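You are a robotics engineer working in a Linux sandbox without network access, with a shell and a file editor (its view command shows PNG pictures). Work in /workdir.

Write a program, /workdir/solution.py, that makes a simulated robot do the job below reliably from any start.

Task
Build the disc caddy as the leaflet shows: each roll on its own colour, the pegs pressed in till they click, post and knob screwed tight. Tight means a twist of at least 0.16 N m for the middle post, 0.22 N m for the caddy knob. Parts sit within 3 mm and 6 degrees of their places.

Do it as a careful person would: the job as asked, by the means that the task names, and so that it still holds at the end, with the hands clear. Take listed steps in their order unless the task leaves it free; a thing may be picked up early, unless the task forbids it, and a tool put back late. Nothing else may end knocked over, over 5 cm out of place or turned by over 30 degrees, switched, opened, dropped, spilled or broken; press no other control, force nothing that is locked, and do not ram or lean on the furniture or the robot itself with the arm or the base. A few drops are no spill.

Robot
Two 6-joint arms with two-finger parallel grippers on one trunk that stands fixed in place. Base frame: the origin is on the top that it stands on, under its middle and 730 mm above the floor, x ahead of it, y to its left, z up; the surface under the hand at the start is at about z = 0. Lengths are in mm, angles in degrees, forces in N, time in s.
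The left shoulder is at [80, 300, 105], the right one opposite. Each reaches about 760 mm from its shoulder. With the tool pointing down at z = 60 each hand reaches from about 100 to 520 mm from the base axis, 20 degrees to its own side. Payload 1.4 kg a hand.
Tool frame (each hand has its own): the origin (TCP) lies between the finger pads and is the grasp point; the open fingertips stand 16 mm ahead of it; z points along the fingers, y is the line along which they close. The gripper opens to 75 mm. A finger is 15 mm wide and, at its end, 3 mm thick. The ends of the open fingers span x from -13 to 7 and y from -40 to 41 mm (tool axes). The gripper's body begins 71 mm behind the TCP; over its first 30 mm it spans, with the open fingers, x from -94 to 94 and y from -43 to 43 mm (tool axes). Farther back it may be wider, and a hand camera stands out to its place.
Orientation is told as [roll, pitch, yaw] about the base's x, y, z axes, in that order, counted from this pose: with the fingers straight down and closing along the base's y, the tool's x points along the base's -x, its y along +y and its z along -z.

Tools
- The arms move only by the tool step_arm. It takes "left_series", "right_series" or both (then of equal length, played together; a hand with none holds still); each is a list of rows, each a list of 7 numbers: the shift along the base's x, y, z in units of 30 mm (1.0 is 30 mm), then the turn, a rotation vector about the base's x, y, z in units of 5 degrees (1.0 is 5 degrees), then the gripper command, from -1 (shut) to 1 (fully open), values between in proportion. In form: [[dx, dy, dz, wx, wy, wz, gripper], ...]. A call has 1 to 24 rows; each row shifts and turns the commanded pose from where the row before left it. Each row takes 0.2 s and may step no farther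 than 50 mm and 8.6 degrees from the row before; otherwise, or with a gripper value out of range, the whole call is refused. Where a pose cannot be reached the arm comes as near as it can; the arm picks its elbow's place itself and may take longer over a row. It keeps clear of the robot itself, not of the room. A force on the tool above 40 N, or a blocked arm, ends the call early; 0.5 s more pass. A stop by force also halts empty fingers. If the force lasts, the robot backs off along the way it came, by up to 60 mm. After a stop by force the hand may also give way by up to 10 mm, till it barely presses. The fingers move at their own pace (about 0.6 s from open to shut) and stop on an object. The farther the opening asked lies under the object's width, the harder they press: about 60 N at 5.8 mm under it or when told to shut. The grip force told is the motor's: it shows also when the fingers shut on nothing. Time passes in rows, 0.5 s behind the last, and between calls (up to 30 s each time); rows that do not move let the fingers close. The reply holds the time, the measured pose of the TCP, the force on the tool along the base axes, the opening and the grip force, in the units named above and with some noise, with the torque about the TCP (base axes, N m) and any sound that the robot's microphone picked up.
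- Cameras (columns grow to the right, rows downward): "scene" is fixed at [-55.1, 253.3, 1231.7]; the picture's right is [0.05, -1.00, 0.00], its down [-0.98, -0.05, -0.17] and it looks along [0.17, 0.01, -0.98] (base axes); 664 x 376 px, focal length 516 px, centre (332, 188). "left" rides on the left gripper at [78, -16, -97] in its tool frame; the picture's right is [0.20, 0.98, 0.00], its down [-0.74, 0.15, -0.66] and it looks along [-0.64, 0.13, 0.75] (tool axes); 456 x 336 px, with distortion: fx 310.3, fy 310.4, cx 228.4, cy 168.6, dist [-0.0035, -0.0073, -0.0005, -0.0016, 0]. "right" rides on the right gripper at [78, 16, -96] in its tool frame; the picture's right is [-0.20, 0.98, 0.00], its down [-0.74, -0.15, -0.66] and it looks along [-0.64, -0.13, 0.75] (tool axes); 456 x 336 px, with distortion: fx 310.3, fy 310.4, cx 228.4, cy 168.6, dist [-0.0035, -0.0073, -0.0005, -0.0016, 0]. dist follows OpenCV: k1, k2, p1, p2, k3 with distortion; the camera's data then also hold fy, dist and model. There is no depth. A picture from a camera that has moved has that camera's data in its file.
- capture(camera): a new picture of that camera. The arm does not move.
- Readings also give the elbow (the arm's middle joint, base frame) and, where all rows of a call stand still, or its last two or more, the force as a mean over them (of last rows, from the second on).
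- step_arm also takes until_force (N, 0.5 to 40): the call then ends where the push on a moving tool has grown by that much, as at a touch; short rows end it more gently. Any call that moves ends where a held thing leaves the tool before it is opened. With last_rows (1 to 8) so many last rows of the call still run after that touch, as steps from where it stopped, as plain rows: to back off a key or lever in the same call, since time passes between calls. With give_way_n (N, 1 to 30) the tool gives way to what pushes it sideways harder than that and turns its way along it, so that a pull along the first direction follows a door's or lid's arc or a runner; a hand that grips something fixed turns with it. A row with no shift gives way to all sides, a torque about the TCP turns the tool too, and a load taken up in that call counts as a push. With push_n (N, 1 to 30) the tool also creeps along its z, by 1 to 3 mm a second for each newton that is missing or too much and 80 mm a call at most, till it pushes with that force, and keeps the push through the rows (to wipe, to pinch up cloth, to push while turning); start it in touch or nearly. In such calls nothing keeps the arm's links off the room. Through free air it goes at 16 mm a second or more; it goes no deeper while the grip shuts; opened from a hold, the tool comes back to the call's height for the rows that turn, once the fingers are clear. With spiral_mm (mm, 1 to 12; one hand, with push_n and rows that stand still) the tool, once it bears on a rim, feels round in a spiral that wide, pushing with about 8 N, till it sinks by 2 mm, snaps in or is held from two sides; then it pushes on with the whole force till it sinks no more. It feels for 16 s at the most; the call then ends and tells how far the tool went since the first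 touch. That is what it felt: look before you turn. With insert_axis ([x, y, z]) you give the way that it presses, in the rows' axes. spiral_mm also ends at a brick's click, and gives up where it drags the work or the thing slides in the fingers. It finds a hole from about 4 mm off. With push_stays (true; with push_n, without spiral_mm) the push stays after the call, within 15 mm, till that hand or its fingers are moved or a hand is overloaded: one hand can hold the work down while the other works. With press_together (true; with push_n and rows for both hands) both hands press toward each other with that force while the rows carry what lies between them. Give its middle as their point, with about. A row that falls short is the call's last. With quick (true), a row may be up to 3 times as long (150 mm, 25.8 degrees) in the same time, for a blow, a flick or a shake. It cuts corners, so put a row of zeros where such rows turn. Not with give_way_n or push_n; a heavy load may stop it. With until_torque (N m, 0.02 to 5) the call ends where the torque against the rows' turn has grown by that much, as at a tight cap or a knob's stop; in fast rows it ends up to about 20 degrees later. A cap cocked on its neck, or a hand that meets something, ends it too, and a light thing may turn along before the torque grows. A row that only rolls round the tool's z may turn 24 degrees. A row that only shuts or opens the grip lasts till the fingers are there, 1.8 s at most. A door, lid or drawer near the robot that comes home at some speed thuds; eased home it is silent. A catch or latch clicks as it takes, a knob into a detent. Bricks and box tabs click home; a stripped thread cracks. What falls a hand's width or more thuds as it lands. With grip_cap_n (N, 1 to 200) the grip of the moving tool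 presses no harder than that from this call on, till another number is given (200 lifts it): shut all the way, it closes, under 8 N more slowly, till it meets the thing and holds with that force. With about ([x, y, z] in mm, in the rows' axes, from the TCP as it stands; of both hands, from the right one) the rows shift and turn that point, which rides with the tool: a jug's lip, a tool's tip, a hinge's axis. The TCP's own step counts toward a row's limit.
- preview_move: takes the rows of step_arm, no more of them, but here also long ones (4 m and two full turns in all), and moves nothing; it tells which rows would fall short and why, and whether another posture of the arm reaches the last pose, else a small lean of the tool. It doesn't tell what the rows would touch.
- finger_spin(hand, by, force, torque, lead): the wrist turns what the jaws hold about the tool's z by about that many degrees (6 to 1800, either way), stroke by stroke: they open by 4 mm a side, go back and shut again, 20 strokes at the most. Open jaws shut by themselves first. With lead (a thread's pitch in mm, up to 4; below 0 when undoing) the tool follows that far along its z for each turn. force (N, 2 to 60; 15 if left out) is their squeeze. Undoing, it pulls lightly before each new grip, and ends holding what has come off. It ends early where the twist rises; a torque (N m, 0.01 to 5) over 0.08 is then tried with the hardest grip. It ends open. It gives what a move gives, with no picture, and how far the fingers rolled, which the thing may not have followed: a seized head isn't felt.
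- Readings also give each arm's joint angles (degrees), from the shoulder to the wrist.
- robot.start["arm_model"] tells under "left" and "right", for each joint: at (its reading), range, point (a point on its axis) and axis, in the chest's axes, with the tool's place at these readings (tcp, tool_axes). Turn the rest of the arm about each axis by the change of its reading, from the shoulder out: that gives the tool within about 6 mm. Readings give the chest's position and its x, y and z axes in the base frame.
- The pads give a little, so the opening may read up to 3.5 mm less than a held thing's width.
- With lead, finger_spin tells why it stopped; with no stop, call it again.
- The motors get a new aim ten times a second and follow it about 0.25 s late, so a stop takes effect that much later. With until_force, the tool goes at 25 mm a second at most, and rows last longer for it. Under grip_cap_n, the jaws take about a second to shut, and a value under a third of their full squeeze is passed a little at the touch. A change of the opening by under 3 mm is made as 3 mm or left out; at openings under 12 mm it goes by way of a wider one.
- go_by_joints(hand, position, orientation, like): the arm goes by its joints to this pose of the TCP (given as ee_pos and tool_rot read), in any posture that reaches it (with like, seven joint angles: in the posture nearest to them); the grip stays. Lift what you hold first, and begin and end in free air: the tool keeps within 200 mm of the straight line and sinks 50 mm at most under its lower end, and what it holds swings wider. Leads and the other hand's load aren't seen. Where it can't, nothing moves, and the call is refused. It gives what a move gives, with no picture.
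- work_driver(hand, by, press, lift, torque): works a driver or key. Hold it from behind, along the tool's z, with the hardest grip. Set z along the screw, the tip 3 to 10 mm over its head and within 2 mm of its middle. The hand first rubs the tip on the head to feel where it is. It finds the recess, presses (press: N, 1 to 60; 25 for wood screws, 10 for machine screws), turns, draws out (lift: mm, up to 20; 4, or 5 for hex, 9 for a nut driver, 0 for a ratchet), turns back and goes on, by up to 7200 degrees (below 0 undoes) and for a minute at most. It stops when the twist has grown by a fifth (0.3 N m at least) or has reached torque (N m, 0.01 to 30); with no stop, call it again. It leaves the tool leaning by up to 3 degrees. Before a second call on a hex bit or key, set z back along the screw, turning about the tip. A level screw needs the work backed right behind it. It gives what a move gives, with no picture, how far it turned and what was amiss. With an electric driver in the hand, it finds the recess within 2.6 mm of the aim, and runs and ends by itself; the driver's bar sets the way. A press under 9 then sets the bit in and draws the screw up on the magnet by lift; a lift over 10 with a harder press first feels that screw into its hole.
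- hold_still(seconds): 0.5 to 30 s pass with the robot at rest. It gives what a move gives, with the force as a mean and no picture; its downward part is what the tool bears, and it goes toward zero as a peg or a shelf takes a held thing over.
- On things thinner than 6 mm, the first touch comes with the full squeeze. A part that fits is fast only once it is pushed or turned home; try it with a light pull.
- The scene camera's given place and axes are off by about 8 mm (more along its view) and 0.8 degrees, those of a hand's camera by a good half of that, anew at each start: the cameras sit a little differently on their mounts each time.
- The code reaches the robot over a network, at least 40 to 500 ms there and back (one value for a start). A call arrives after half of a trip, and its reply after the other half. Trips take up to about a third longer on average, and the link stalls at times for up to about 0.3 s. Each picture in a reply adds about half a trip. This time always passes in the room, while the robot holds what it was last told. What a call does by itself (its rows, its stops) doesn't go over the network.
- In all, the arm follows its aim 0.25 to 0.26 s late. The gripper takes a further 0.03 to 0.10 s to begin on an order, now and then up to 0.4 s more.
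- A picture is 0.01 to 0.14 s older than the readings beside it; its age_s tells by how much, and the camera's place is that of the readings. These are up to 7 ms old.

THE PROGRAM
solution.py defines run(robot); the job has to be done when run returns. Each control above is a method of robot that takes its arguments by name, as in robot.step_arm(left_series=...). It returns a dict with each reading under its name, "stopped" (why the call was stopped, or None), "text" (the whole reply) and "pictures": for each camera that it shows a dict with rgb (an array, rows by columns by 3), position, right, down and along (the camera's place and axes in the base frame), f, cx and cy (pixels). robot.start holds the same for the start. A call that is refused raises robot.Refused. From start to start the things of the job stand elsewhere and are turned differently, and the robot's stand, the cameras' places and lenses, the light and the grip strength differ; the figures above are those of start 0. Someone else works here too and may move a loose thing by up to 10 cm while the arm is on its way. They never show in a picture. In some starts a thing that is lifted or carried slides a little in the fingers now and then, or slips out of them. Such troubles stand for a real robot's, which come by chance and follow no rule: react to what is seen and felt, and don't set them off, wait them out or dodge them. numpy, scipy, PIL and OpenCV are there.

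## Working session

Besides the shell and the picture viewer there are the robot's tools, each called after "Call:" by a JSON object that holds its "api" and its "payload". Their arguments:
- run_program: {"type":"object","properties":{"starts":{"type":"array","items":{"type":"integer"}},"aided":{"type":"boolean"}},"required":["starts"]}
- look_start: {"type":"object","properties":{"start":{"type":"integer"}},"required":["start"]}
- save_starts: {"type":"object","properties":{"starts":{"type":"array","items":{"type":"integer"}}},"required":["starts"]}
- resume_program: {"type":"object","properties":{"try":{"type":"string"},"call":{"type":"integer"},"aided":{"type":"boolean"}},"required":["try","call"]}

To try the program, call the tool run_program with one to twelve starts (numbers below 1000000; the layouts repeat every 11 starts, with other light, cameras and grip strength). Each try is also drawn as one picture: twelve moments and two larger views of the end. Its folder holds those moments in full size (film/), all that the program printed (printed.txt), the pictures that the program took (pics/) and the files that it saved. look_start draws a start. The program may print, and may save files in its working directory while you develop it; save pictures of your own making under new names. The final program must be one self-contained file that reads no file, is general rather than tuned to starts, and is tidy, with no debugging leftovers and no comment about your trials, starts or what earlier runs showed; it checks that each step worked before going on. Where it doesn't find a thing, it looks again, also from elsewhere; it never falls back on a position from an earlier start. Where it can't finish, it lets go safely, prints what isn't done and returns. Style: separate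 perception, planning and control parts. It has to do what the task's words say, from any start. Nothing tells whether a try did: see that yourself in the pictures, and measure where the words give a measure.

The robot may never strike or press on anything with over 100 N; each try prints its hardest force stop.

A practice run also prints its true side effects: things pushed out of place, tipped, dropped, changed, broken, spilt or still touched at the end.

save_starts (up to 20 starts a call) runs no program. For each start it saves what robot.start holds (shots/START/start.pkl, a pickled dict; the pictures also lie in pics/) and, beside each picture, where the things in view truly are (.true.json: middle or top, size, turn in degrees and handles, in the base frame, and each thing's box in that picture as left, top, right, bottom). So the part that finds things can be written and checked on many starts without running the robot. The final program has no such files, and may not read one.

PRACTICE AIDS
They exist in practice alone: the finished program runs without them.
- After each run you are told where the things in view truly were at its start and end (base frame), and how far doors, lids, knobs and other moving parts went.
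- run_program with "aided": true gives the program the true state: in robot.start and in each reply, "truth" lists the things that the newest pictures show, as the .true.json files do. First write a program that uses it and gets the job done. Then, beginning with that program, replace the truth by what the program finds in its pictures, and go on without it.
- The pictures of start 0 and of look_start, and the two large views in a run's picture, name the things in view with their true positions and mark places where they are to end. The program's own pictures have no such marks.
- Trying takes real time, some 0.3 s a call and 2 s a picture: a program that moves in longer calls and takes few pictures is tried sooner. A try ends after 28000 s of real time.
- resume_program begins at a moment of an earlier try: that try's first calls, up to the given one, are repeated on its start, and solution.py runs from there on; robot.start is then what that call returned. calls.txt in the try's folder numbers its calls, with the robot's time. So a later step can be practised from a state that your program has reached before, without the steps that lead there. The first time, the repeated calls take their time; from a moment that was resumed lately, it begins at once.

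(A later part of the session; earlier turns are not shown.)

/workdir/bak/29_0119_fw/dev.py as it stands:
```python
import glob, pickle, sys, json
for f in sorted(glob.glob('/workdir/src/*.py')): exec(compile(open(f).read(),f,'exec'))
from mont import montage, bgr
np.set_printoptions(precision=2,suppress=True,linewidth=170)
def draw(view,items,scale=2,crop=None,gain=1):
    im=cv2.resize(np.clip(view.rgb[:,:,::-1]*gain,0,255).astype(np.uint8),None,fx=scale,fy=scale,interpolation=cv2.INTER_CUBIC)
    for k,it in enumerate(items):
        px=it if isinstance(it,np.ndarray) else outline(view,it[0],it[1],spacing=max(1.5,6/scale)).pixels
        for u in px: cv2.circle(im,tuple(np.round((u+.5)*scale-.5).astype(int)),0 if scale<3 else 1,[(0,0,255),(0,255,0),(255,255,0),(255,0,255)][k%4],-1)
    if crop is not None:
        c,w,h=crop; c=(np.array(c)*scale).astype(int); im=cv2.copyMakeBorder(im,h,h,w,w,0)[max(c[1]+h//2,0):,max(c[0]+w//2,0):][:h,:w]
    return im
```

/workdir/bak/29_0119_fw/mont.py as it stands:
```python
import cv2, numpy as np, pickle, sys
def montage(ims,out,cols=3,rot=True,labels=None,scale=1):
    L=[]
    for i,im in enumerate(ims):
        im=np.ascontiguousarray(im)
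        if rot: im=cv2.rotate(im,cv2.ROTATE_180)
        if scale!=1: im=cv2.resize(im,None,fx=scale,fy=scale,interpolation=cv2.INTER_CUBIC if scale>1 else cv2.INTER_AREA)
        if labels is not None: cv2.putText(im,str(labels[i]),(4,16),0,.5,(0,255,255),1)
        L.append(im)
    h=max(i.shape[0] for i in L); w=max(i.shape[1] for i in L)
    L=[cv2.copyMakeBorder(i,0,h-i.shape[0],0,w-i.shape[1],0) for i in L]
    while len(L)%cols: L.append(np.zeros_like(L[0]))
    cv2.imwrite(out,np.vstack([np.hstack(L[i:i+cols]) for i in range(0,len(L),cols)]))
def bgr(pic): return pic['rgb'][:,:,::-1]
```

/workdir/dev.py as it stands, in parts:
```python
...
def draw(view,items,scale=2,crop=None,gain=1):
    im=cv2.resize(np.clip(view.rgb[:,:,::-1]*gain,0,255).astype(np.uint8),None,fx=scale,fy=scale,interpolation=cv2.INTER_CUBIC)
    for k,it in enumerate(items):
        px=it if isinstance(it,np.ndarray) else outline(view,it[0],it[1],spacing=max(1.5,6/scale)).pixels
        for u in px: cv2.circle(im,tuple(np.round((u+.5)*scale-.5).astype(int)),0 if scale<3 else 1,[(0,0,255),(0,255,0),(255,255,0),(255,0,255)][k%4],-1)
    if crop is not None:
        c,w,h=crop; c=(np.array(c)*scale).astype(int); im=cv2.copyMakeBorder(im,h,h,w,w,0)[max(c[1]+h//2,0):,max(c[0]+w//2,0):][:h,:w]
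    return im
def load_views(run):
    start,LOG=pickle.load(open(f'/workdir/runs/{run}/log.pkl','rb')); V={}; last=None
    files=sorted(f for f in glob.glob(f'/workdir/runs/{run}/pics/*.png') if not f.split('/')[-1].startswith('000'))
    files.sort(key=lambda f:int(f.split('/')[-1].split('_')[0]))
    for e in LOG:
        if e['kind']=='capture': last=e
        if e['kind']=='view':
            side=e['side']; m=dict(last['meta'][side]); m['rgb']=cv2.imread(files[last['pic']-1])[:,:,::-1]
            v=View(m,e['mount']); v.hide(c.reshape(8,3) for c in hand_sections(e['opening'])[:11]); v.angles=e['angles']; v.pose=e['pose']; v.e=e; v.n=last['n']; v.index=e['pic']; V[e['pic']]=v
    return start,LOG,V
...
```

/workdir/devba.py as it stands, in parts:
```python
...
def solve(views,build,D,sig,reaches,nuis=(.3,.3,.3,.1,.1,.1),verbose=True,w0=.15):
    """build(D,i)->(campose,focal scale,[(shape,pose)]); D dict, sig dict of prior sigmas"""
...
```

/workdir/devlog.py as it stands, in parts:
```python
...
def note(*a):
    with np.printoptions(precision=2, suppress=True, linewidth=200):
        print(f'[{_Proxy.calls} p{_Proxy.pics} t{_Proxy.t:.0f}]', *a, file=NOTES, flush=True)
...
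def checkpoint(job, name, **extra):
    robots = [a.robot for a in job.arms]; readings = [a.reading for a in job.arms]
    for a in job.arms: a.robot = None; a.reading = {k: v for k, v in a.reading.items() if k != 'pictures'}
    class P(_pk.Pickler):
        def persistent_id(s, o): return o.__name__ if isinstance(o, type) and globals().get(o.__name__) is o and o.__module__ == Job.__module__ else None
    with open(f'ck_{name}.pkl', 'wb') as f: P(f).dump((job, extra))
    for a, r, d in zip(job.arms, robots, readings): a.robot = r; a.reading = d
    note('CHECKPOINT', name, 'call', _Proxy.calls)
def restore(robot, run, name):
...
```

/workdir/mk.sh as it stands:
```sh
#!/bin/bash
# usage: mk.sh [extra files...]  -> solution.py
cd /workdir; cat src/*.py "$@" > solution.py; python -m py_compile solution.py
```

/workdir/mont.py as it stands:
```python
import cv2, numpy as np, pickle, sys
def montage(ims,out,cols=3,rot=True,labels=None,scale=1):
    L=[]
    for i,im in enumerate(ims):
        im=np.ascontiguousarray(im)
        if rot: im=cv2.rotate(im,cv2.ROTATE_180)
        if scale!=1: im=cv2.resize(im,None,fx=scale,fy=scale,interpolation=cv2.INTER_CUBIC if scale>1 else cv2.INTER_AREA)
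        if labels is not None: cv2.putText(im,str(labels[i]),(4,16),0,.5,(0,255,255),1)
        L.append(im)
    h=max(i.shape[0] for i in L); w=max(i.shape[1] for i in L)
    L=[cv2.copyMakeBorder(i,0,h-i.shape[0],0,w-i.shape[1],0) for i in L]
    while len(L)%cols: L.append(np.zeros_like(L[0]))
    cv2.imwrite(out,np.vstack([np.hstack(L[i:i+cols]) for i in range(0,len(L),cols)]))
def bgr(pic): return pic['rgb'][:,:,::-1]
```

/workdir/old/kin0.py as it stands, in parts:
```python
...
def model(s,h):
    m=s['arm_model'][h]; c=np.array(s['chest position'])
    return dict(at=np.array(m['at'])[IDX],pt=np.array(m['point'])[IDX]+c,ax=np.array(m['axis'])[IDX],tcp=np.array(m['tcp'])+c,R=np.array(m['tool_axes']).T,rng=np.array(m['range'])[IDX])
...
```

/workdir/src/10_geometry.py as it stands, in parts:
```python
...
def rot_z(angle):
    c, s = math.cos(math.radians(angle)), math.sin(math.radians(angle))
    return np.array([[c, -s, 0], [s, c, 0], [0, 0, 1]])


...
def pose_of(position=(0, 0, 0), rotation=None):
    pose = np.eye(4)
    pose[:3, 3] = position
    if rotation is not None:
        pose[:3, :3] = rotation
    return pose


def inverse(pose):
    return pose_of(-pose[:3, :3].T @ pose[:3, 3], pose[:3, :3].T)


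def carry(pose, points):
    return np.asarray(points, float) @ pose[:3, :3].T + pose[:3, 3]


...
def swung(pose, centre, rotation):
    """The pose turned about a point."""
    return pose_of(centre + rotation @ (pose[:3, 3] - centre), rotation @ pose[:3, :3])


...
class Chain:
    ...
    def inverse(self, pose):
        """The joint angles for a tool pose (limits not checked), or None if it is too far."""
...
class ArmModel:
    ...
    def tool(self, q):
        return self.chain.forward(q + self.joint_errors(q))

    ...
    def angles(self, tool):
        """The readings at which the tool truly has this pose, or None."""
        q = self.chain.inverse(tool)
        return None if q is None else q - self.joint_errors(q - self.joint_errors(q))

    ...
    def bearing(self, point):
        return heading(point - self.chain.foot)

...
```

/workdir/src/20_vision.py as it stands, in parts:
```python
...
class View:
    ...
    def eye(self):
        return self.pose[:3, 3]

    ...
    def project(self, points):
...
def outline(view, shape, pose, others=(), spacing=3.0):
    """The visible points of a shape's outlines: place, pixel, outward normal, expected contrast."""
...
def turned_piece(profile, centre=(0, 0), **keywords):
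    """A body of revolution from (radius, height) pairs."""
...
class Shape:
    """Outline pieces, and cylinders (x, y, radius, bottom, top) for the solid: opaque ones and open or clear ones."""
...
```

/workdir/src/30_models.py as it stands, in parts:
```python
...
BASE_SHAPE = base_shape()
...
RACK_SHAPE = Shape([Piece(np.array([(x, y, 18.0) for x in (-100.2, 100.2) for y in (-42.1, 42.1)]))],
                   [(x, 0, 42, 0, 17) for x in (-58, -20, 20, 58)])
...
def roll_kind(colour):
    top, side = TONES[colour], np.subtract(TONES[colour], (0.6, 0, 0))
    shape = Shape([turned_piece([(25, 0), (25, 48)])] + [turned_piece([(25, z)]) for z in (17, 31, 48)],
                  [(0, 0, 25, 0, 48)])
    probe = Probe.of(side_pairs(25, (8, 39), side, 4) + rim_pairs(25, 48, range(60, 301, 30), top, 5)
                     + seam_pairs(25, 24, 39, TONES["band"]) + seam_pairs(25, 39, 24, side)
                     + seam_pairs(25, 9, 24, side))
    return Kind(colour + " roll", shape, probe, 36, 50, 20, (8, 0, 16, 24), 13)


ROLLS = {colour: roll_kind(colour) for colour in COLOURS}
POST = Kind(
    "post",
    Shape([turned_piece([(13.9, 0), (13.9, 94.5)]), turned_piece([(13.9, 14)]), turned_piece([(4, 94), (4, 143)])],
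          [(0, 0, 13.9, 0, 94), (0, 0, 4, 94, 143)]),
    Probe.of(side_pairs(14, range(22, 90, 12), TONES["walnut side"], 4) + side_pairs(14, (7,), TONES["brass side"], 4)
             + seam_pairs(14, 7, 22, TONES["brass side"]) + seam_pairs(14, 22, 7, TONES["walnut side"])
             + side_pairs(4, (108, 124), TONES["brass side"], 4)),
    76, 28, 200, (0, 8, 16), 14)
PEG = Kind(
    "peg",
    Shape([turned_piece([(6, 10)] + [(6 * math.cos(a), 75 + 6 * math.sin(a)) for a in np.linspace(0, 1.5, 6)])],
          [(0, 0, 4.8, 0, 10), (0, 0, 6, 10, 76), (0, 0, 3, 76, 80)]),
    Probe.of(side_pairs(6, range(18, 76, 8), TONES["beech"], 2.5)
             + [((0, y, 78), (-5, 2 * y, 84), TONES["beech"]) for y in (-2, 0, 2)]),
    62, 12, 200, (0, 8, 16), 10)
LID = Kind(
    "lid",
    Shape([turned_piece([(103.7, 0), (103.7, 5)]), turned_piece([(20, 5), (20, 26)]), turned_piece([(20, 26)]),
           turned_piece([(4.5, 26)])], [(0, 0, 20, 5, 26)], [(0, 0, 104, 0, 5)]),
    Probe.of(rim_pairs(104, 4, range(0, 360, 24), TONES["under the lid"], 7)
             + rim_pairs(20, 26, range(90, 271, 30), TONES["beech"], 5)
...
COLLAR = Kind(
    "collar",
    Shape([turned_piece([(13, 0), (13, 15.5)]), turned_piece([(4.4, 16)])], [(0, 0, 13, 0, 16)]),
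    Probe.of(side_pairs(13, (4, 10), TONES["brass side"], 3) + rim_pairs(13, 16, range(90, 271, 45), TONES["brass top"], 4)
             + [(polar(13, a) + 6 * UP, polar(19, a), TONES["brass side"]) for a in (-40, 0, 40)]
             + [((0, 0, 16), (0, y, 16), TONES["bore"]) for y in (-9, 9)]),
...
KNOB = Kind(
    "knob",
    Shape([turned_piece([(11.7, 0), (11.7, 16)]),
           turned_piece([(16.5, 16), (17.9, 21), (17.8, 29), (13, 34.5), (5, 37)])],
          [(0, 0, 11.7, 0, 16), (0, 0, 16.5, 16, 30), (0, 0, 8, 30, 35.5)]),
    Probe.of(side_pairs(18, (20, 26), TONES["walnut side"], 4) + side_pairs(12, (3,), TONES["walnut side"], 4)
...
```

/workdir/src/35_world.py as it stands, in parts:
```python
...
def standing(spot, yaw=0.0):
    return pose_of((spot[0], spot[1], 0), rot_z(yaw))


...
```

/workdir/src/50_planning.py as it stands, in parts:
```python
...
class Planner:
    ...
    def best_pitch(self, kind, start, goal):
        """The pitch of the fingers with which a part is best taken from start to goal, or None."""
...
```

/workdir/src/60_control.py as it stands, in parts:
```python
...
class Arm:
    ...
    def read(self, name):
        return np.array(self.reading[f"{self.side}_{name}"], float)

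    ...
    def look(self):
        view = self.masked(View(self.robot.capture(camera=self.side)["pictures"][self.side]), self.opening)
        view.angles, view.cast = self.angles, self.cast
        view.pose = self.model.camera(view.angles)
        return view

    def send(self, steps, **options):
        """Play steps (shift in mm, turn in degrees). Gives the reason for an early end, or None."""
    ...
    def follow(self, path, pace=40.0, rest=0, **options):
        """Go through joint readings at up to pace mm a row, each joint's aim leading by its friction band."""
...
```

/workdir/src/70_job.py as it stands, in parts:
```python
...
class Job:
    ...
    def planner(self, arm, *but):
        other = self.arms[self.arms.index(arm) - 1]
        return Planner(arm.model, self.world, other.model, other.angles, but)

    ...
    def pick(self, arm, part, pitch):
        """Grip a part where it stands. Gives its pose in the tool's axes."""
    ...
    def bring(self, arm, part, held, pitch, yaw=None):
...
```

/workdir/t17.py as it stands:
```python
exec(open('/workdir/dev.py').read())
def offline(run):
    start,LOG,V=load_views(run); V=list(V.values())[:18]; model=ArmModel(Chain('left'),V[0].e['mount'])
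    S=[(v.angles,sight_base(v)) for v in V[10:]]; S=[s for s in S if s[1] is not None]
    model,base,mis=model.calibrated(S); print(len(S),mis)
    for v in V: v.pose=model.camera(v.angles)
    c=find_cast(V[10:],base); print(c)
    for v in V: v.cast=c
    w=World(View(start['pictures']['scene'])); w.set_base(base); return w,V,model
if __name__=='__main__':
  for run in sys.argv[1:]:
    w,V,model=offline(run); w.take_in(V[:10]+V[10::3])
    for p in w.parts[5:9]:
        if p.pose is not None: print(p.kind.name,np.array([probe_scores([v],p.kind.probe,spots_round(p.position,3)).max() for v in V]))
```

Call:
{"api": "run_program", "payload": {"starts": [1]}}

```text
start 1: the program ran to its end; ended at 78 s after 50 calls; force stops 0; side effects: none; picture: runs/010_start1/film.png
truly, at the start (base frame, mm): caddy base middle [271.0, 271.0, 18.0], turned -95.0 degrees; disc roll middle [274.0, -3.0, 24.0], turned 86.0 degrees; disc roll middle [100.0, 146.0, 24.0], turned 88.0 degrees; disc roll middle [259.0, 116.0, 24.0], turned 91.0 degrees; disc roll middle [122.0, 42.0, 24.0], turned 100.0 degrees; disc roll middle [364.0, 59.0, 24.0], turned 64.0 degrees; caddy lid middle [434.0, 539.0, 13.0], turned 82.0 degrees; brass collar middle [376.0, -11.0, 8.0], turned 64.0 degrees; guide peg middle [171.0, 600.0, 48.0], turned 96.0 degrees; guide peg middle [175.0, 561.0, 48.0], turned 96.0 degrees; guide peg middle [179.0, 521.0, 48.0], turned 96.0 degrees; guide peg middle [183.0, 481.0, 48.0], turned 96.0 degrees; guide peg middle [187.0, 441.0, 48.0], turned 96.0 degrees; guide peg middle [219.0, 605.0, 48.0], turned 96.0 degrees; guide peg middle [223.0, 565.0, 48.0], turned 96.0 degrees; guide peg middle [227.0, 526.0, 48.0], turned 96.0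 degrees
truly, at the end (base frame, mm): caddy base middle [271.0, 271.0, 18.0], turned -95.0 degrees; disc roll middle [274.0, -3.0, 24.0], turned 86.0 degrees; disc roll middle [100.0, 146.0, 24.0], turned 88.0 degrees; disc roll middle [259.0, 116.0, 24.0], turned 91.0 degrees; disc roll middle [122.0, 42.0, 24.0], turned 100.0 degrees; disc roll middle [364.0, 59.0, 24.0], turned 64.0 degrees; caddy lid middle [434.0, 539.0, 13.0], turned 82.0 degrees; brass collar middle [376.0, -11.0, 8.0], turned 64.0 degrees; guide peg middle [171.0, 600.0, 48.0], turned 96.0 degrees; guide peg middle [175.0, 561.0, 48.0], turned 96.0 degrees; guide peg middle [179.0, 521.0, 48.0], turned 96.0 degrees; guide peg middle [183.0, 481.0, 48.0], turned 96.0 degrees; guide peg middle [187.0, 441.0, 48.0], turned 96.0 degrees; guide peg middle [219.0, 605.0, 48.0], turned 96.0 degrees; guide peg middle [223.0, 565.0, 48.0], turned 96.0 degrees; guide peg middle [227.0, 526.0, 48.0], turned 96.0 degrees
eturn max((self.grasp_merit(kind, foot, yaw, pitch, rise), yaw) for yaw in yaws)
  File "solution.py", line 1154, in <genexpr>
    return max((self.grasp_merit(kind, foot, yaw, pitch, rise), yaw) for yaw in yaws)
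                ~~~~~~~~~~~~~~~~^^^^^^^^^^^^^^^^^^^^^^^^^^^^^^
  File "solution.py", line 1139, in grasp_merit
    pose = grasp_pose(kind, foot, yaw, pitch)
  File "solution.py", line 991, in grasp_pose
    pose = tool_pose(foot + kind.grip_height * UP, yaw, pitch)
  File "solution.py", line 112, in tool_pose
    return pose_of(position, rot_z(yaw) @ rot_y(-pitch) @ TOOL_DOWN)
                                                ^^^^^^
TypeError: bad operand type for unary -: 'NoneType'
```

```bash
cd /workdir && cut -c1-220 runs/010_start1/notes.txt | tail -n +13
```

```text
[50 p18 t77] CHECKPOINT survey call 50
[50 p18 t77] pitch merits post [-1. -1. -1.]
[50 p18 t77] Traceback (most recent call last):
  File "solution.py", line 1440, in run
    try: _run(_Proxy(robot))
         ~~~~^^^^^^^^^^^^^^^
  File "solution.py", line 1389, in run
    held=job.pick(L,part,pitch)
  File "solution.py", line 1329, in pick
    _, yaw = planner.best_yaw(kind, part.position, pitch, 15)
             ~~~~~~~~~~~~~~~~^^^^^^^^^^^^^^^^^^^^^^^^^^^^^^^^
  File "solution.py", line 1154, in best_yaw
    return max((self.grasp_merit(kind, foot, yaw, pitch, rise), yaw) for yaw in yaws)
  File "solution.py", line 1154, in <genexpr>
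    return max((self.grasp_merit(kind, foot, yaw, pitch, rise), yaw) for yaw in yaws)
                ~~~~~~~~~~~~~~~~^^^^^^^^^^^^^^^^^^^^^^^^^^^^^^
  File "solution.py", line 1139, in grasp_merit
    pose = grasp_pose(kind, foot, yaw, pitch)
  File "solution.py", line 991, in grasp_pose
    pose = tool_pose(foot + kind.grip_height * UP, yaw, pitch)
  File "solution.py", line 112, in tool_pose
    return pose_of(position, rot_z(yaw) @ rot_y(-pitch) @ TOOL_DOWN)
                                                ^^^^^^
TypeError: bad operand type for unary -: 'NoneType'

[50 p18 t77] real 59.861966609954834 cpu 21.4498625
```

```bash
cd /workdir && sed -i 's/76, 28, 200, (0, 8, 16), 14/76, 28, 200, (0, 8, 16, 24, 32), 14/; s/20, (8, 0, 16, 24), 13/20, (8, 0, 16, 24, 32), 13/; s/62, 12, 200, (0, 8, 16), 10/62, 12, 200, (0, 8, 16, 24), 10/' src/30_models.py
cat > x2.py <<'E'
def run(robot):
    job,_=restore(robot,'010_start1','survey'); L,R=job.arms; w=job.world
    part=w.post; seat=carry(w.base.pose,part.seat)
    pitch=job.planner(L,part).best_pitch(POST,part.position,seat)
    held=job.pick(L,part,pitch)
    held,base,yaw=job.bring(L,part,held,pitch,L.model.bearing(seat)+40)
    checkpoint(job,'post',held=held,base=base,yaw=yaw)
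    def st(tag): note(tag,(inverse(base@pose_of(part.seat))@L.tool@held)[:3,3],L.read('ft_force'),L.read('wrist_torque'),L.opening)
    for i in range(12):
        L.send([[0,0,-1.5,0,0,0],np.zeros(6)]); st('down')
    L.look()
    for i in range(5):
        t=L.tool; c=carry(t,held[:3,3])
        L.follow([L.model.angles(swung(t,c,rot_z(-a))) for a in (5,10,15)],10,rest=1); st('turn')
    L.look()
E
./mk.sh x2.py devlog.py
```

```text
(no output)
```

Call:
{"api": "resume_program", "payload": {"try": "010_start1", "call": 50}}

```text
start 1: the program ran to its end; ended at 131 s after 45 calls; force stops 0; side effects: caddy post is still touched; picture: runs/011_start1/film.png
truly, at the start (base frame, mm): caddy base middle [271.0, 271.0, 18.0], turned -95.0 degrees; disc roll middle [274.0, -3.0, 24.0], turned 86.0 degrees; disc roll middle [100.0, 146.0, 24.0], turned 88.0 degrees; disc roll middle [259.0, 116.0, 24.0], turned 91.0 degrees; disc roll middle [122.0, 42.0, 24.0], turned 100.0 degrees; disc roll middle [364.0, 59.0, 24.0], turned 64.0 degrees; caddy lid middle [434.0, 539.0, 13.0], turned 82.0 degrees; brass collar middle [376.0, -11.0, 8.0], turned 64.0 degrees; guide peg middle [171.0, 600.0, 48.0], turned 96.0 degrees; guide peg middle [175.0, 561.0, 48.0], turned 96.0 degrees; guide peg middle [179.0, 521.0, 48.0], turned 96.0 degrees; guide peg middle [183.0, 481.0, 48.0], turned 96.0 degrees; guide peg middle [187.0, 441.0, 48.0], turned 96.0 degrees; guide peg middle [219.0, 605.0, 48.0], turned 96.0 degrees; guide peg middle [223.0, 565.0, 48.0], turned 96.0 degrees; guide peg middle [227.0, 526.0, 48.0], turned 96.0 degrees
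truly, at the end (base frame, mm): caddy base middle [271.0, 271.0, 18.0], turned -95.0 degrees; disc roll middle [274.0, -3.0, 24.0], turned 86.0 degrees; disc roll middle [100.0, 146.0, 24.0], turned 88.0 degrees; disc roll middle [259.0, 116.0, 24.0], turned 91.0 degrees; disc roll middle [122.0, 42.0, 24.0], turned 100.0 degrees; disc roll middle [364.0, 59.0, 24.0], turned 64.0 degrees; caddy lid middle [434.0, 539.0, 13.0], turned 82.0 degrees; brass collar middle [376.0, -11.0, 8.0], turned 64.0 degrees; guide peg middle [171.0, 600.0, 48.0], turned 96.0 degrees; guide peg middle [175.0, 561.0, 48.0], turned 96.0 degrees; guide peg middle [179.0, 521.0, 48.0], turned 96.0 degrees; guide peg middle [183.0, 481.0, 48.0], turned 96.0 degrees; guide peg middle [187.0, 441.0, 48.0], turned 96.0 degrees; guide peg middle [219.0, 605.0, 48.0], turned 96.0 degrees; guide peg middle [223.0, 565.0, 48.0], turned 96.0 degrees; guide peg middle [227.0, 526.0, 48.0], turned 96.0 degrees
```

```bash
cd /workdir && cut -c1-220 runs/011_start1/notes.txt
```

```text
[0 p0 t0] pitch merits post [-1.   -1.   -1.   38.   37.25]
[3 p1 t83] locate post [ 1.18 -0.7   0.43] 0.67 59 0.26
[5 p2 t86] locate post [-4.88  6.25  0.26] 0.87 205 0.58
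[5 p2 t86] grasp miss [-6.36  6.58  1.97] [-0.17  0.11  0.02]
[9 p3 t88] locate post [-0.53 -0.59 -0.59] 0.82 205 0.58
[9 p3 t88] grasp miss [-0.14 -1.17  1.28] [-0.17 -0.01 -0.04]
[13 p3 t92] opening 27.0 49.5 held [29.22  1.02 79.45] [29.13  0.88 79.27]
[18 p4 t102] held post [-1.94 -0.24  4.27  0.3  -2.44 -0.01] 0.88 183
[18 p4 t102] base [ 0.49 -0.16 -0.1   0.15 -0.18  0.14] 0.79 180
[18 p4 t102] align miss [ -1.83  -4.74 -36.83] [-1.22  1.95 -0.72]
[20 p5 t104] held post [-0.32 -0.04  0.43  0.04  0.02 -0.  ] 0.88 184
[20 p5 t104] base [-0.14 -0.04 -0.31  0.09 -0.31 -0.14] 0.8 326
[20 p5 t104] align miss [-1.98 -1.05 -2.01] [ 0.18  0.13 -0.37]
[26 p5 t109] settled 0.3860925519536825 [ 0.35  0.15 15.89  1.  ]
[26 p5 t109] CHECKPOINT post call 26
[27 p5 t110] down [ 0.1   0.3  15.39] [ 0.7 -0.7 -0.5] [0.02 0.03 0.02] 27.0
[28 p5 t111] down [ 0.2   0.48 13.39] [ 0.2 -1.5 -0.7] [ 0.03  0.07 -0.01] 27.0
[29 p5 t112] down [ 0.5   0.41 12.19] [ 0.9 -0.7  0.7] [0.02 0.02 0.03] 27.0
[30 p5 t113] down [ 0.6   0.59 10.58] [ 1.5 -2.4  0.4] [0.06 0.01 0.03] 27.0
[31 p5 t114] down [ 0.86  0.36 10.52] [-2.4 -0.6 -2. ] [0.06 0.07 0.06] 27.0
[32 p5 t115] down [ 0.77  0.41 10.52] [ 0.9 -2.   1.9] [0.05 0.05 0.04] 27.0
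[33 p5 t116] down [ 0.79  0.2  10.27] [ 0.4 -1.2  1.8] [0.06 0.11 0.07] 27.0
[34 p5 t117] down [ 0.72  0.14 10.15] [ 0.5 -1.1  4.6] [0.02 0.09 0.03] 27.0
[35 p5 t118] down [ 0.81  0.09 10.15] [ 0.4 -1.5  5.7] [0.01 0.11 0.04] 26.8
[36 p5 t119] down [ 0.89  0.01 10.08] [ 0.8 -1.2  8.3] [ 0.04  0.13 -0.01] 26.8
[37 p5 t120] down [ 0.78 -0.57 10.27] [-1.8 -0.1  7.9] [0.   0.09 0.  ] 26.8
[38 p5 t121] down [ 0.88 -0.67 10.19] [-1.5  0.8  9.7] [0.   0.15 0.  ] 26.8
[40 p6 t123] turn [ 1.46 -0.16 10.13] [-2.4 -1.3 10.8] [0.06 0.17 0.04] 26.8
[41 p6 t125] turn [ 1.6  -0.53 10.32] [-3.5  0.1  8.6] [0.05 0.15 0.1 ] 26.8
[42 p6 t127] turn [ 1.85 -0.39 10.11] [-2.8 -0.9  8.9] [0.04 0.13 0.06] 26.8
[43 p6 t129] turn [ 2.82 -1.45  9.99] [-3.6 -0.8  8.8] [0.06 0.15 0.06] 26.8
[44 p6 t131] turn [ 3.05 -1.82  9.86] [-3.6 -0.6  9.7] [0.07 0.15 0.06] 26.8
[45 p7 t131] real 45.377766132354736 cpu 1.538390584
```

```bash
cd /workdir && cat > show.py <<'E'
exec(open('/workdir/dev.py').read())
run=sys.argv[1]; pics=[int(x) for x in sys.argv[2].split(',')]; scale=float(sys.argv[3]) if len(sys.argv)>3 else 1; cols=int(sys.argv[4]) if len(sys.argv)>4 else 3
start,LOG,V=load_views(run)
SH={x.name:x.shape for x in [POST,PEG,LID,COLLAR,KNOB,*ROLLS.values()]}; SH['base']=BASE_SHAPE; SH['rack']=RACK_SHAPE
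ims=[]
for p in pics:
    v=V[p]; F={}
    for e in LOG:
        if e['kind']=='fit' and e['pic']==p and (e['name'] not in F or e['count']>F[e['name']]['count'] or e['name']=='base'): F[e['name']]=e
    items=[]
    for e in F.values(): v.pose=e['cam']; items.append(outline(v,SH[e['name']],e['pose'],spacing=4).pixels)
    ims.append(draw(v,items if len(sys.argv)<6 else [],scale,gain=1.4))
montage(ims,'tmp/a.png',cols=cols,labels=pics)
E
python show.py 011_start1 1,3,4,5,6,7 1.1 && echo ok
```

```text
ok
```

View /workdir/tmp/a.png

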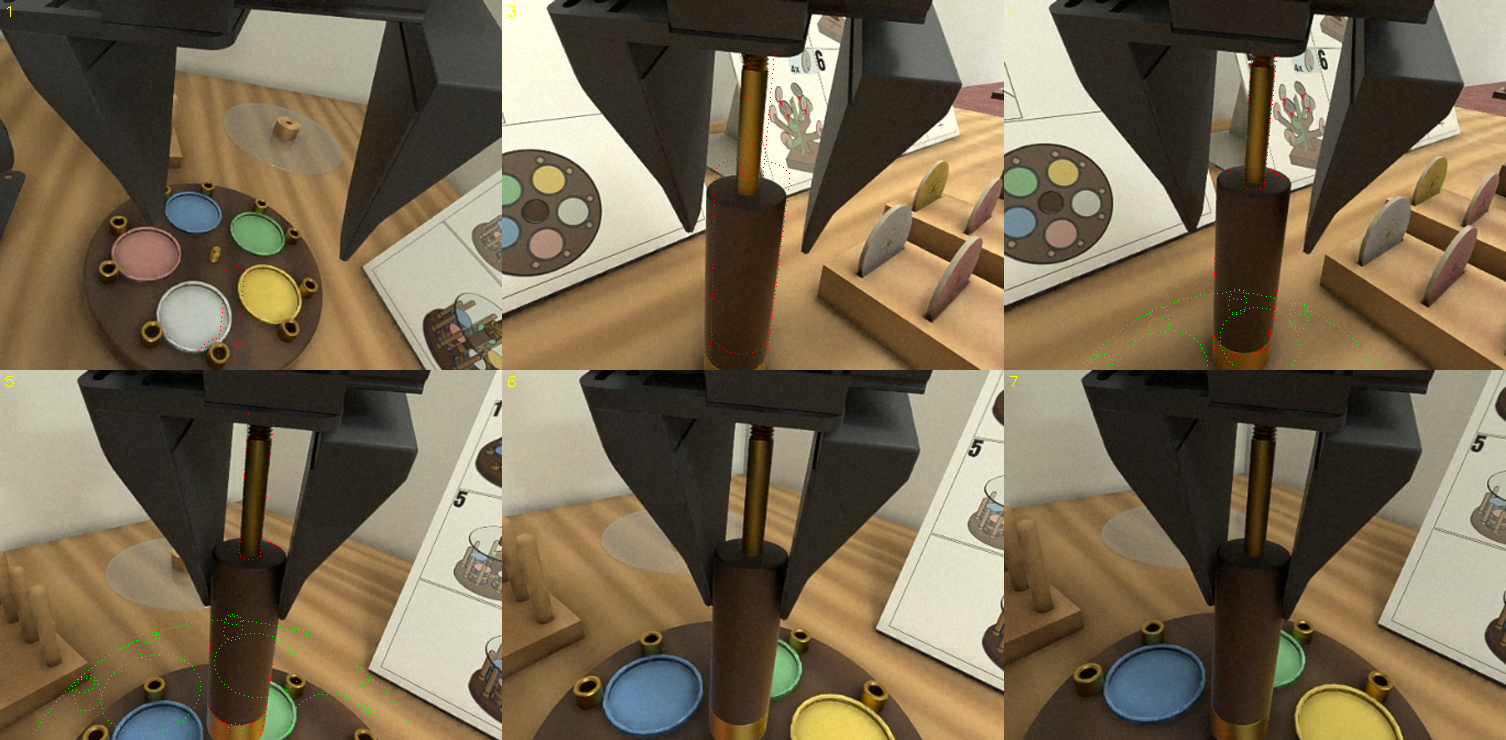

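```bash
cd /workdir && sed -i "s|    files.sort(key=lambda f:int(f.split('/')\[-1\].split('_')\[0\]))|&; files=files[len(files)-sum(e['kind']=='capture' for e in LOG):]|" dev.py && python show.py 011_start1 1,3,5 1.1 && echo ok
```

```text
ok
```

View /workdir/tmp/a.png

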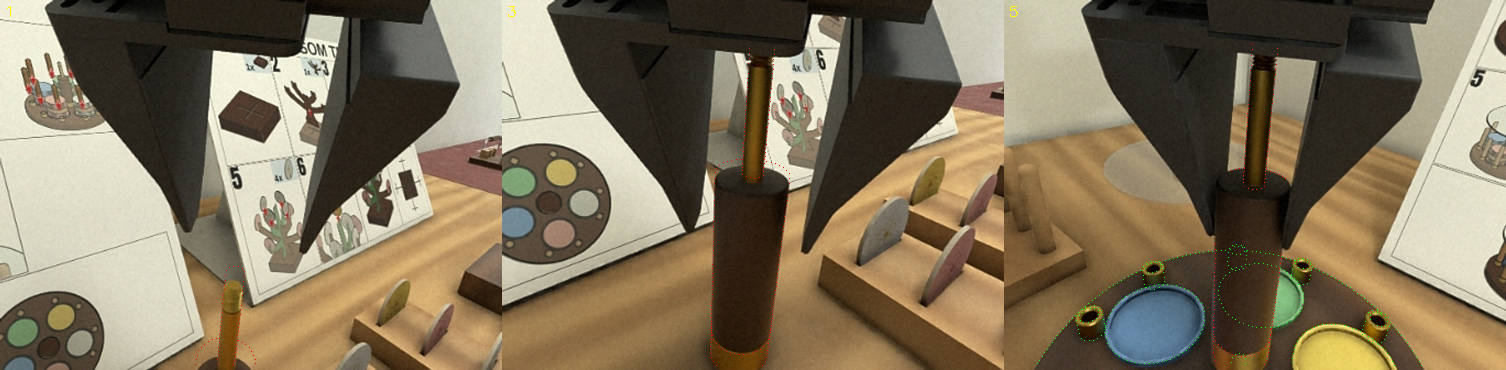

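```bash
cd /workdir && grep -h -o '{"name": "caddy post"[^}]*}' shots/*/pics/*.true.json | head -2; grep -h -o '{"name": "caddy knob"[^}]*}' shots/*/pics/*.true.json | head -1; cat > t19.py <<'E'
exec(open('/workdir/devba.py').read())
__name__='x'; exec(open('/workdir/t17.py').read())
w,V,model=offline('010_start1')
_,LOG,V2=load_views('011_start1')
views=[V[i] for i in (1,3,4,6,10,11)]+[V2[1],V2[2],V2[3]]; poses=[v.pose.copy() for v in views]
def shape(D): return Shape([turned_piece([(D['r'],0),(D['r'],D['top'])]),turned_piece([(D['r'],D['fer'])]),turned_piece([(4,D['top']),(4,D['rod'])])],[(0,0,D['r'],0,D['top']),(0,0,4,D['top'],D['rod'])])
D=solve(views,lambda D,i:(poses[i],1,[(shape(D),standing((D['x'],D['y'])))]),dict(x=378,y=-80,r=13.9,top=91,fer=14,rod=143),dict(x=5,y=5,r=.3,top=4,fer=2,rod=3),(8,6,4,3,2,2),nuis=(.8,.8,.6,.2,.2,.2))
print(solve.N)
montage([draw(v,[(shape(D),standing((D['x'],D['y'])))],2,crop=(v.project(np.array([D['x'],D['y'],75])),200,560),gain=1.4) for v in views],'tmp/a.png',cols=9)
E
python t19.py
```

```text
{"name": "caddy knob", "centre": [248.0, -73.0, 19.0], "size": [36.0, 36.0, 37.0], "yaw": 87.0, "tilt": 0, "foot_top_z": [0.0, 37.0]}
8 [2.47 1.3  0.91 2.1  2.42 1.77 2.88 3.4 ]
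[-0.1   0.02  0.1 ]
x=375.80(0.53) y=-78.67(0.54) r=13.91(0.07) top=92.32(0.33) fer=16.94(0.40) rod=144.38(0.46) | med 0.508 nuis [0.95 0.74 0.47 0.19 0.23 0.1 ]
[[-0.18  0.15 -0.07  0.15  0.08  0.04]
 [ 0.45  0.08  0.47  0.02 -0.54  0.14]
 [-0.64  1.16 -0.19  0.62 -0.13 -0.02]
 [-0.21  0.53 -0.16  0.3   0.1   0.03]
 [-0.21 -0.03  0.02 -0.03  0.05 -0.14]
 [-0.29  0.23 -0.17  0.24  0.11 -0.12]
 [-1.4  -0.91 -0.43  0.03  0.14 -0.19]
 [ 2.29 -1.52 -1.4   0.39 -0.4   0.03]
 [ 0.26  0.27 -0.33  0.24 -0.08  0.04]]
```

View /workdir/tmp/a.png

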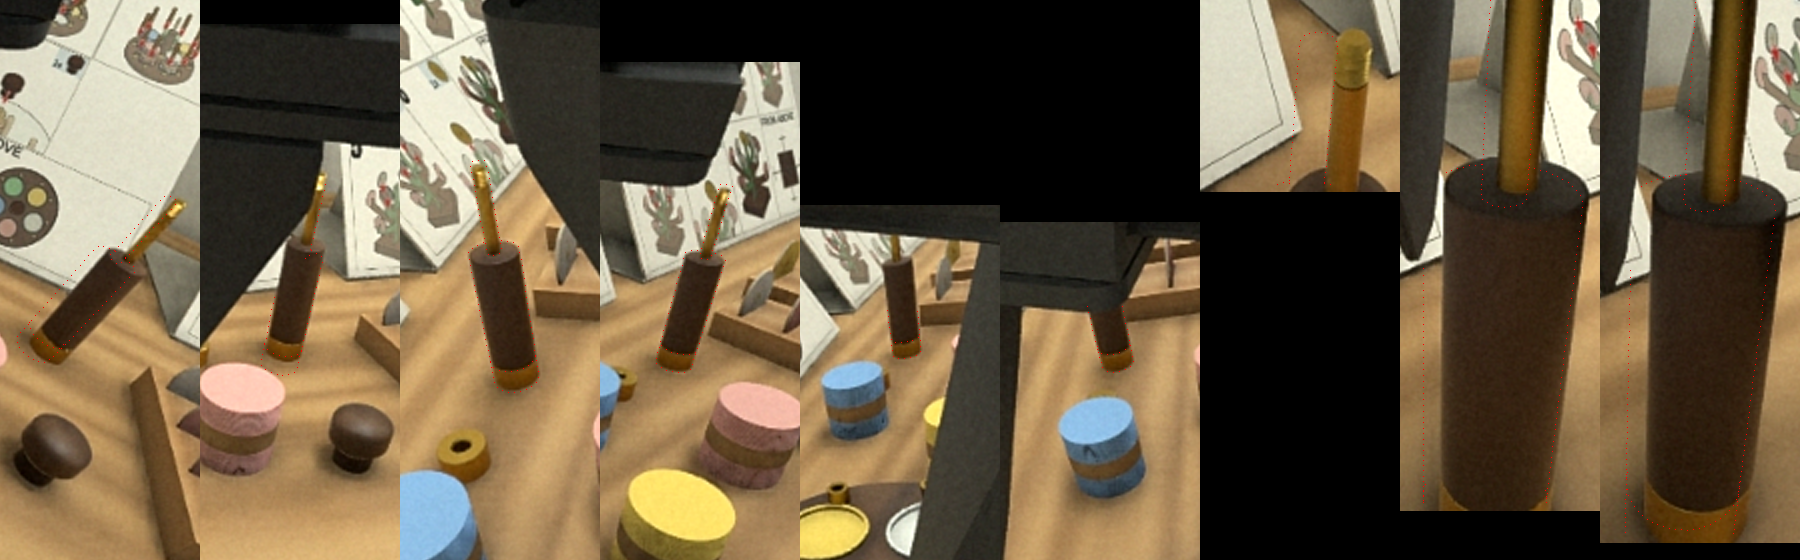

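```bash
cd /workdir && cat > t19.py <<'E'
exec(open('/workdir/devba.py').read())
_,LOG,V2=load_views('011_start1')
F={}
for e in LOG:
    if e['kind']=='fit' and e['name']=='post': F[e['pic']]=e
ids=[2,3,4,5]; views=[V2[i] for i in ids]; poses=[inverse(F[i]['pose'])@F[i]['cam'] for i in ids]
def shape(D): return Shape([turned_piece([(D['r'],0),(D['r'],D['top'])]),turned_piece([(D['r'],D['top'])]),turned_piece([(D['r'],D['fer'])]),turned_piece([(D['rr'],D['top']),(D['rr'],143)])],[(0,0,D['r'],0,D['top']),(0,0,4,D['top'],143)])
for nu in (.3,1.5):
    D=solve(views,lambda D,i:(poses[i],1,[(shape(D),np.eye(4))]),dict(r=13.95,top=91,fer=14,rr=4),dict(r=.05,top=4,fer=.2,rr=.3),(10,8,6,4,3,2,2),nuis=(5,5,5,nu,nu,nu))
    print(solve.N)
montage([draw(v,[(shape(D),np.eye(4))],2,crop=(v.project(np.array([0,0,90])),250,660),gain=1.6) for v in views],'tmp/a.png',cols=4)
E
python t19.py
```

```text
r=13.95(0.05) top=91.15(0.37) fer=14.23(0.19) rr=3.93(0.02) | med 0.204 nuis [0.84 0.12 3.   0.08 0.39 0.  ]
[[-0.19  0.11  0.6   0.02  0.03  0.02]
 [-0.29  0.22 -0.12  0.02  0.02  0.02]
 [ 0.72  0.11 -5.81  0.05 -0.85  0.01]
 [ 1.81  0.4  -5.67 -0.15 -0.61  0.01]]
r=13.95(0.05) top=90.29(0.34) fer=14.27(0.18) rr=3.99(0.02) | med 0.186 nuis [1.06 0.6  4.49 0.36 1.31 0.22]
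[[ -0.93   0.38  -1.24  -0.33  -0.38   0.16]
 [ -1.82  -0.18  -2.5   -0.46  -0.53   0.65]
 [ -3.7   -1.28 -10.84   0.39  -3.15   0.35]
 [ -2.93  -0.54 -10.76   0.24  -2.98   0.09]]
```

View /workdir/tmp/a.png

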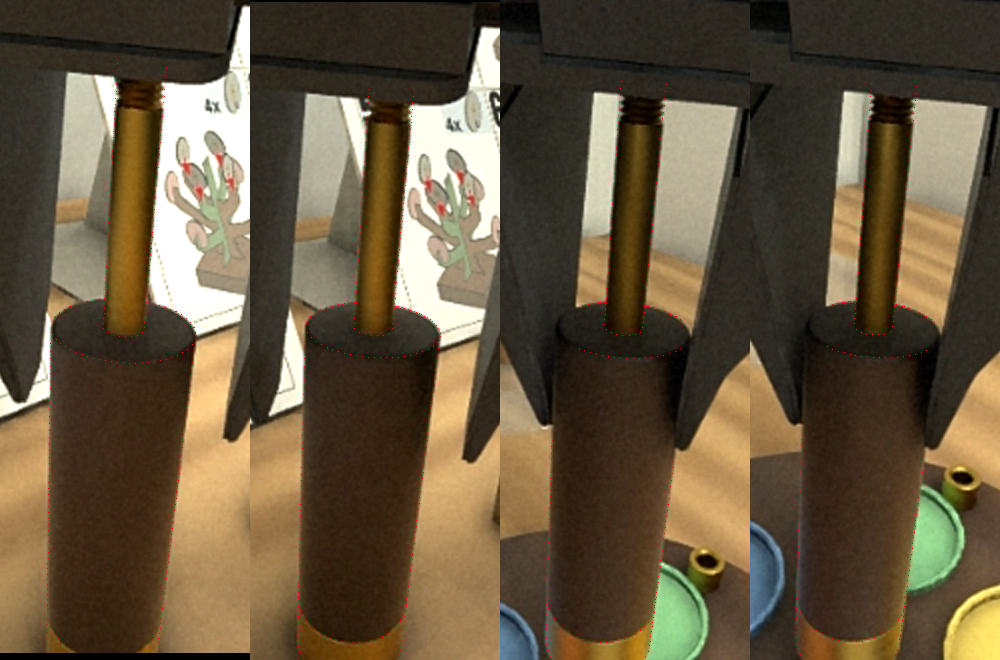

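```bash
cd /workdir && cat > t20.py <<'E'
exec(open('/workdir/devba.py').read())
_,LOG,V2=load_views('011_start1')
montage([draw(V2[i],[],2,gain=1.8)[:,330:590] for i in (3,4,5,6,7)],'tmp/a.png',cols=5)
im=cv2.imread('tmp/a.png')
for y in range(0,672,50): cv2.line(im,(0,y),(im.shape[1],y),(0,255,0) if y%100 else (255,255,0),1)
cv2.imwrite('tmp/a.png',im)
for e in LOG:
    if e['kind']=='step_arm' and 5<=e['n']<=16: print(e['n'],e['r']['left_ee_pos'],e['r']['left_tool_rot'],e['r']['left_opening'],e['r']['left_ft_force'])
E
python t20.py
```

```text
6 [371.7, -82.3, 85.2] [-1.4, -22.8, -48.8] 43.6 [7.5, -8.5, 3.1]
7 [369.4, -81.8, 85.6] [-1.0, -22.8, -49.1] 43.6 [2.3, -1.6, 0.6]
8 [370.3, -80.6, 83.2] [-1.1, -22.7, -48.9] 43.6 [-3.5, 4.3, -2.5]
10 [368.2, -82.0, 83.1] [-1.4, -22.7, -48.8] 43.6 [-0.7, 2.1, -1.1]
11 [371.0, -81.5, 85.6] [-1.2, -23.0, -48.8] 43.6 [-2.1, 1.2, -1.1]
12 [369.0, -81.9, 84.2] [-1.2, -22.8, -49.1] 43.6 [0.6, -0.9, 1.3]
13 [369.1, -81.8, 84.0] [-1.2, -22.8, -49.2] 27.0 [0.5, 0.8, 0.9]
14 [368.5, -80.7, 94.0] [-1.1, -21.6, -49.2] 27.0 [-3.3, 4.0, -2.0]
15 [367.8, -78.9, 235.6] [-1.5, -35.1, -49.1] 27.0 [0.2, -0.7, -2.1]
16 [264.1, 269.5, 246.0] [-4.6, -28.0, 36.4] 27.0 [0.8, -0.9, 0.3]
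```

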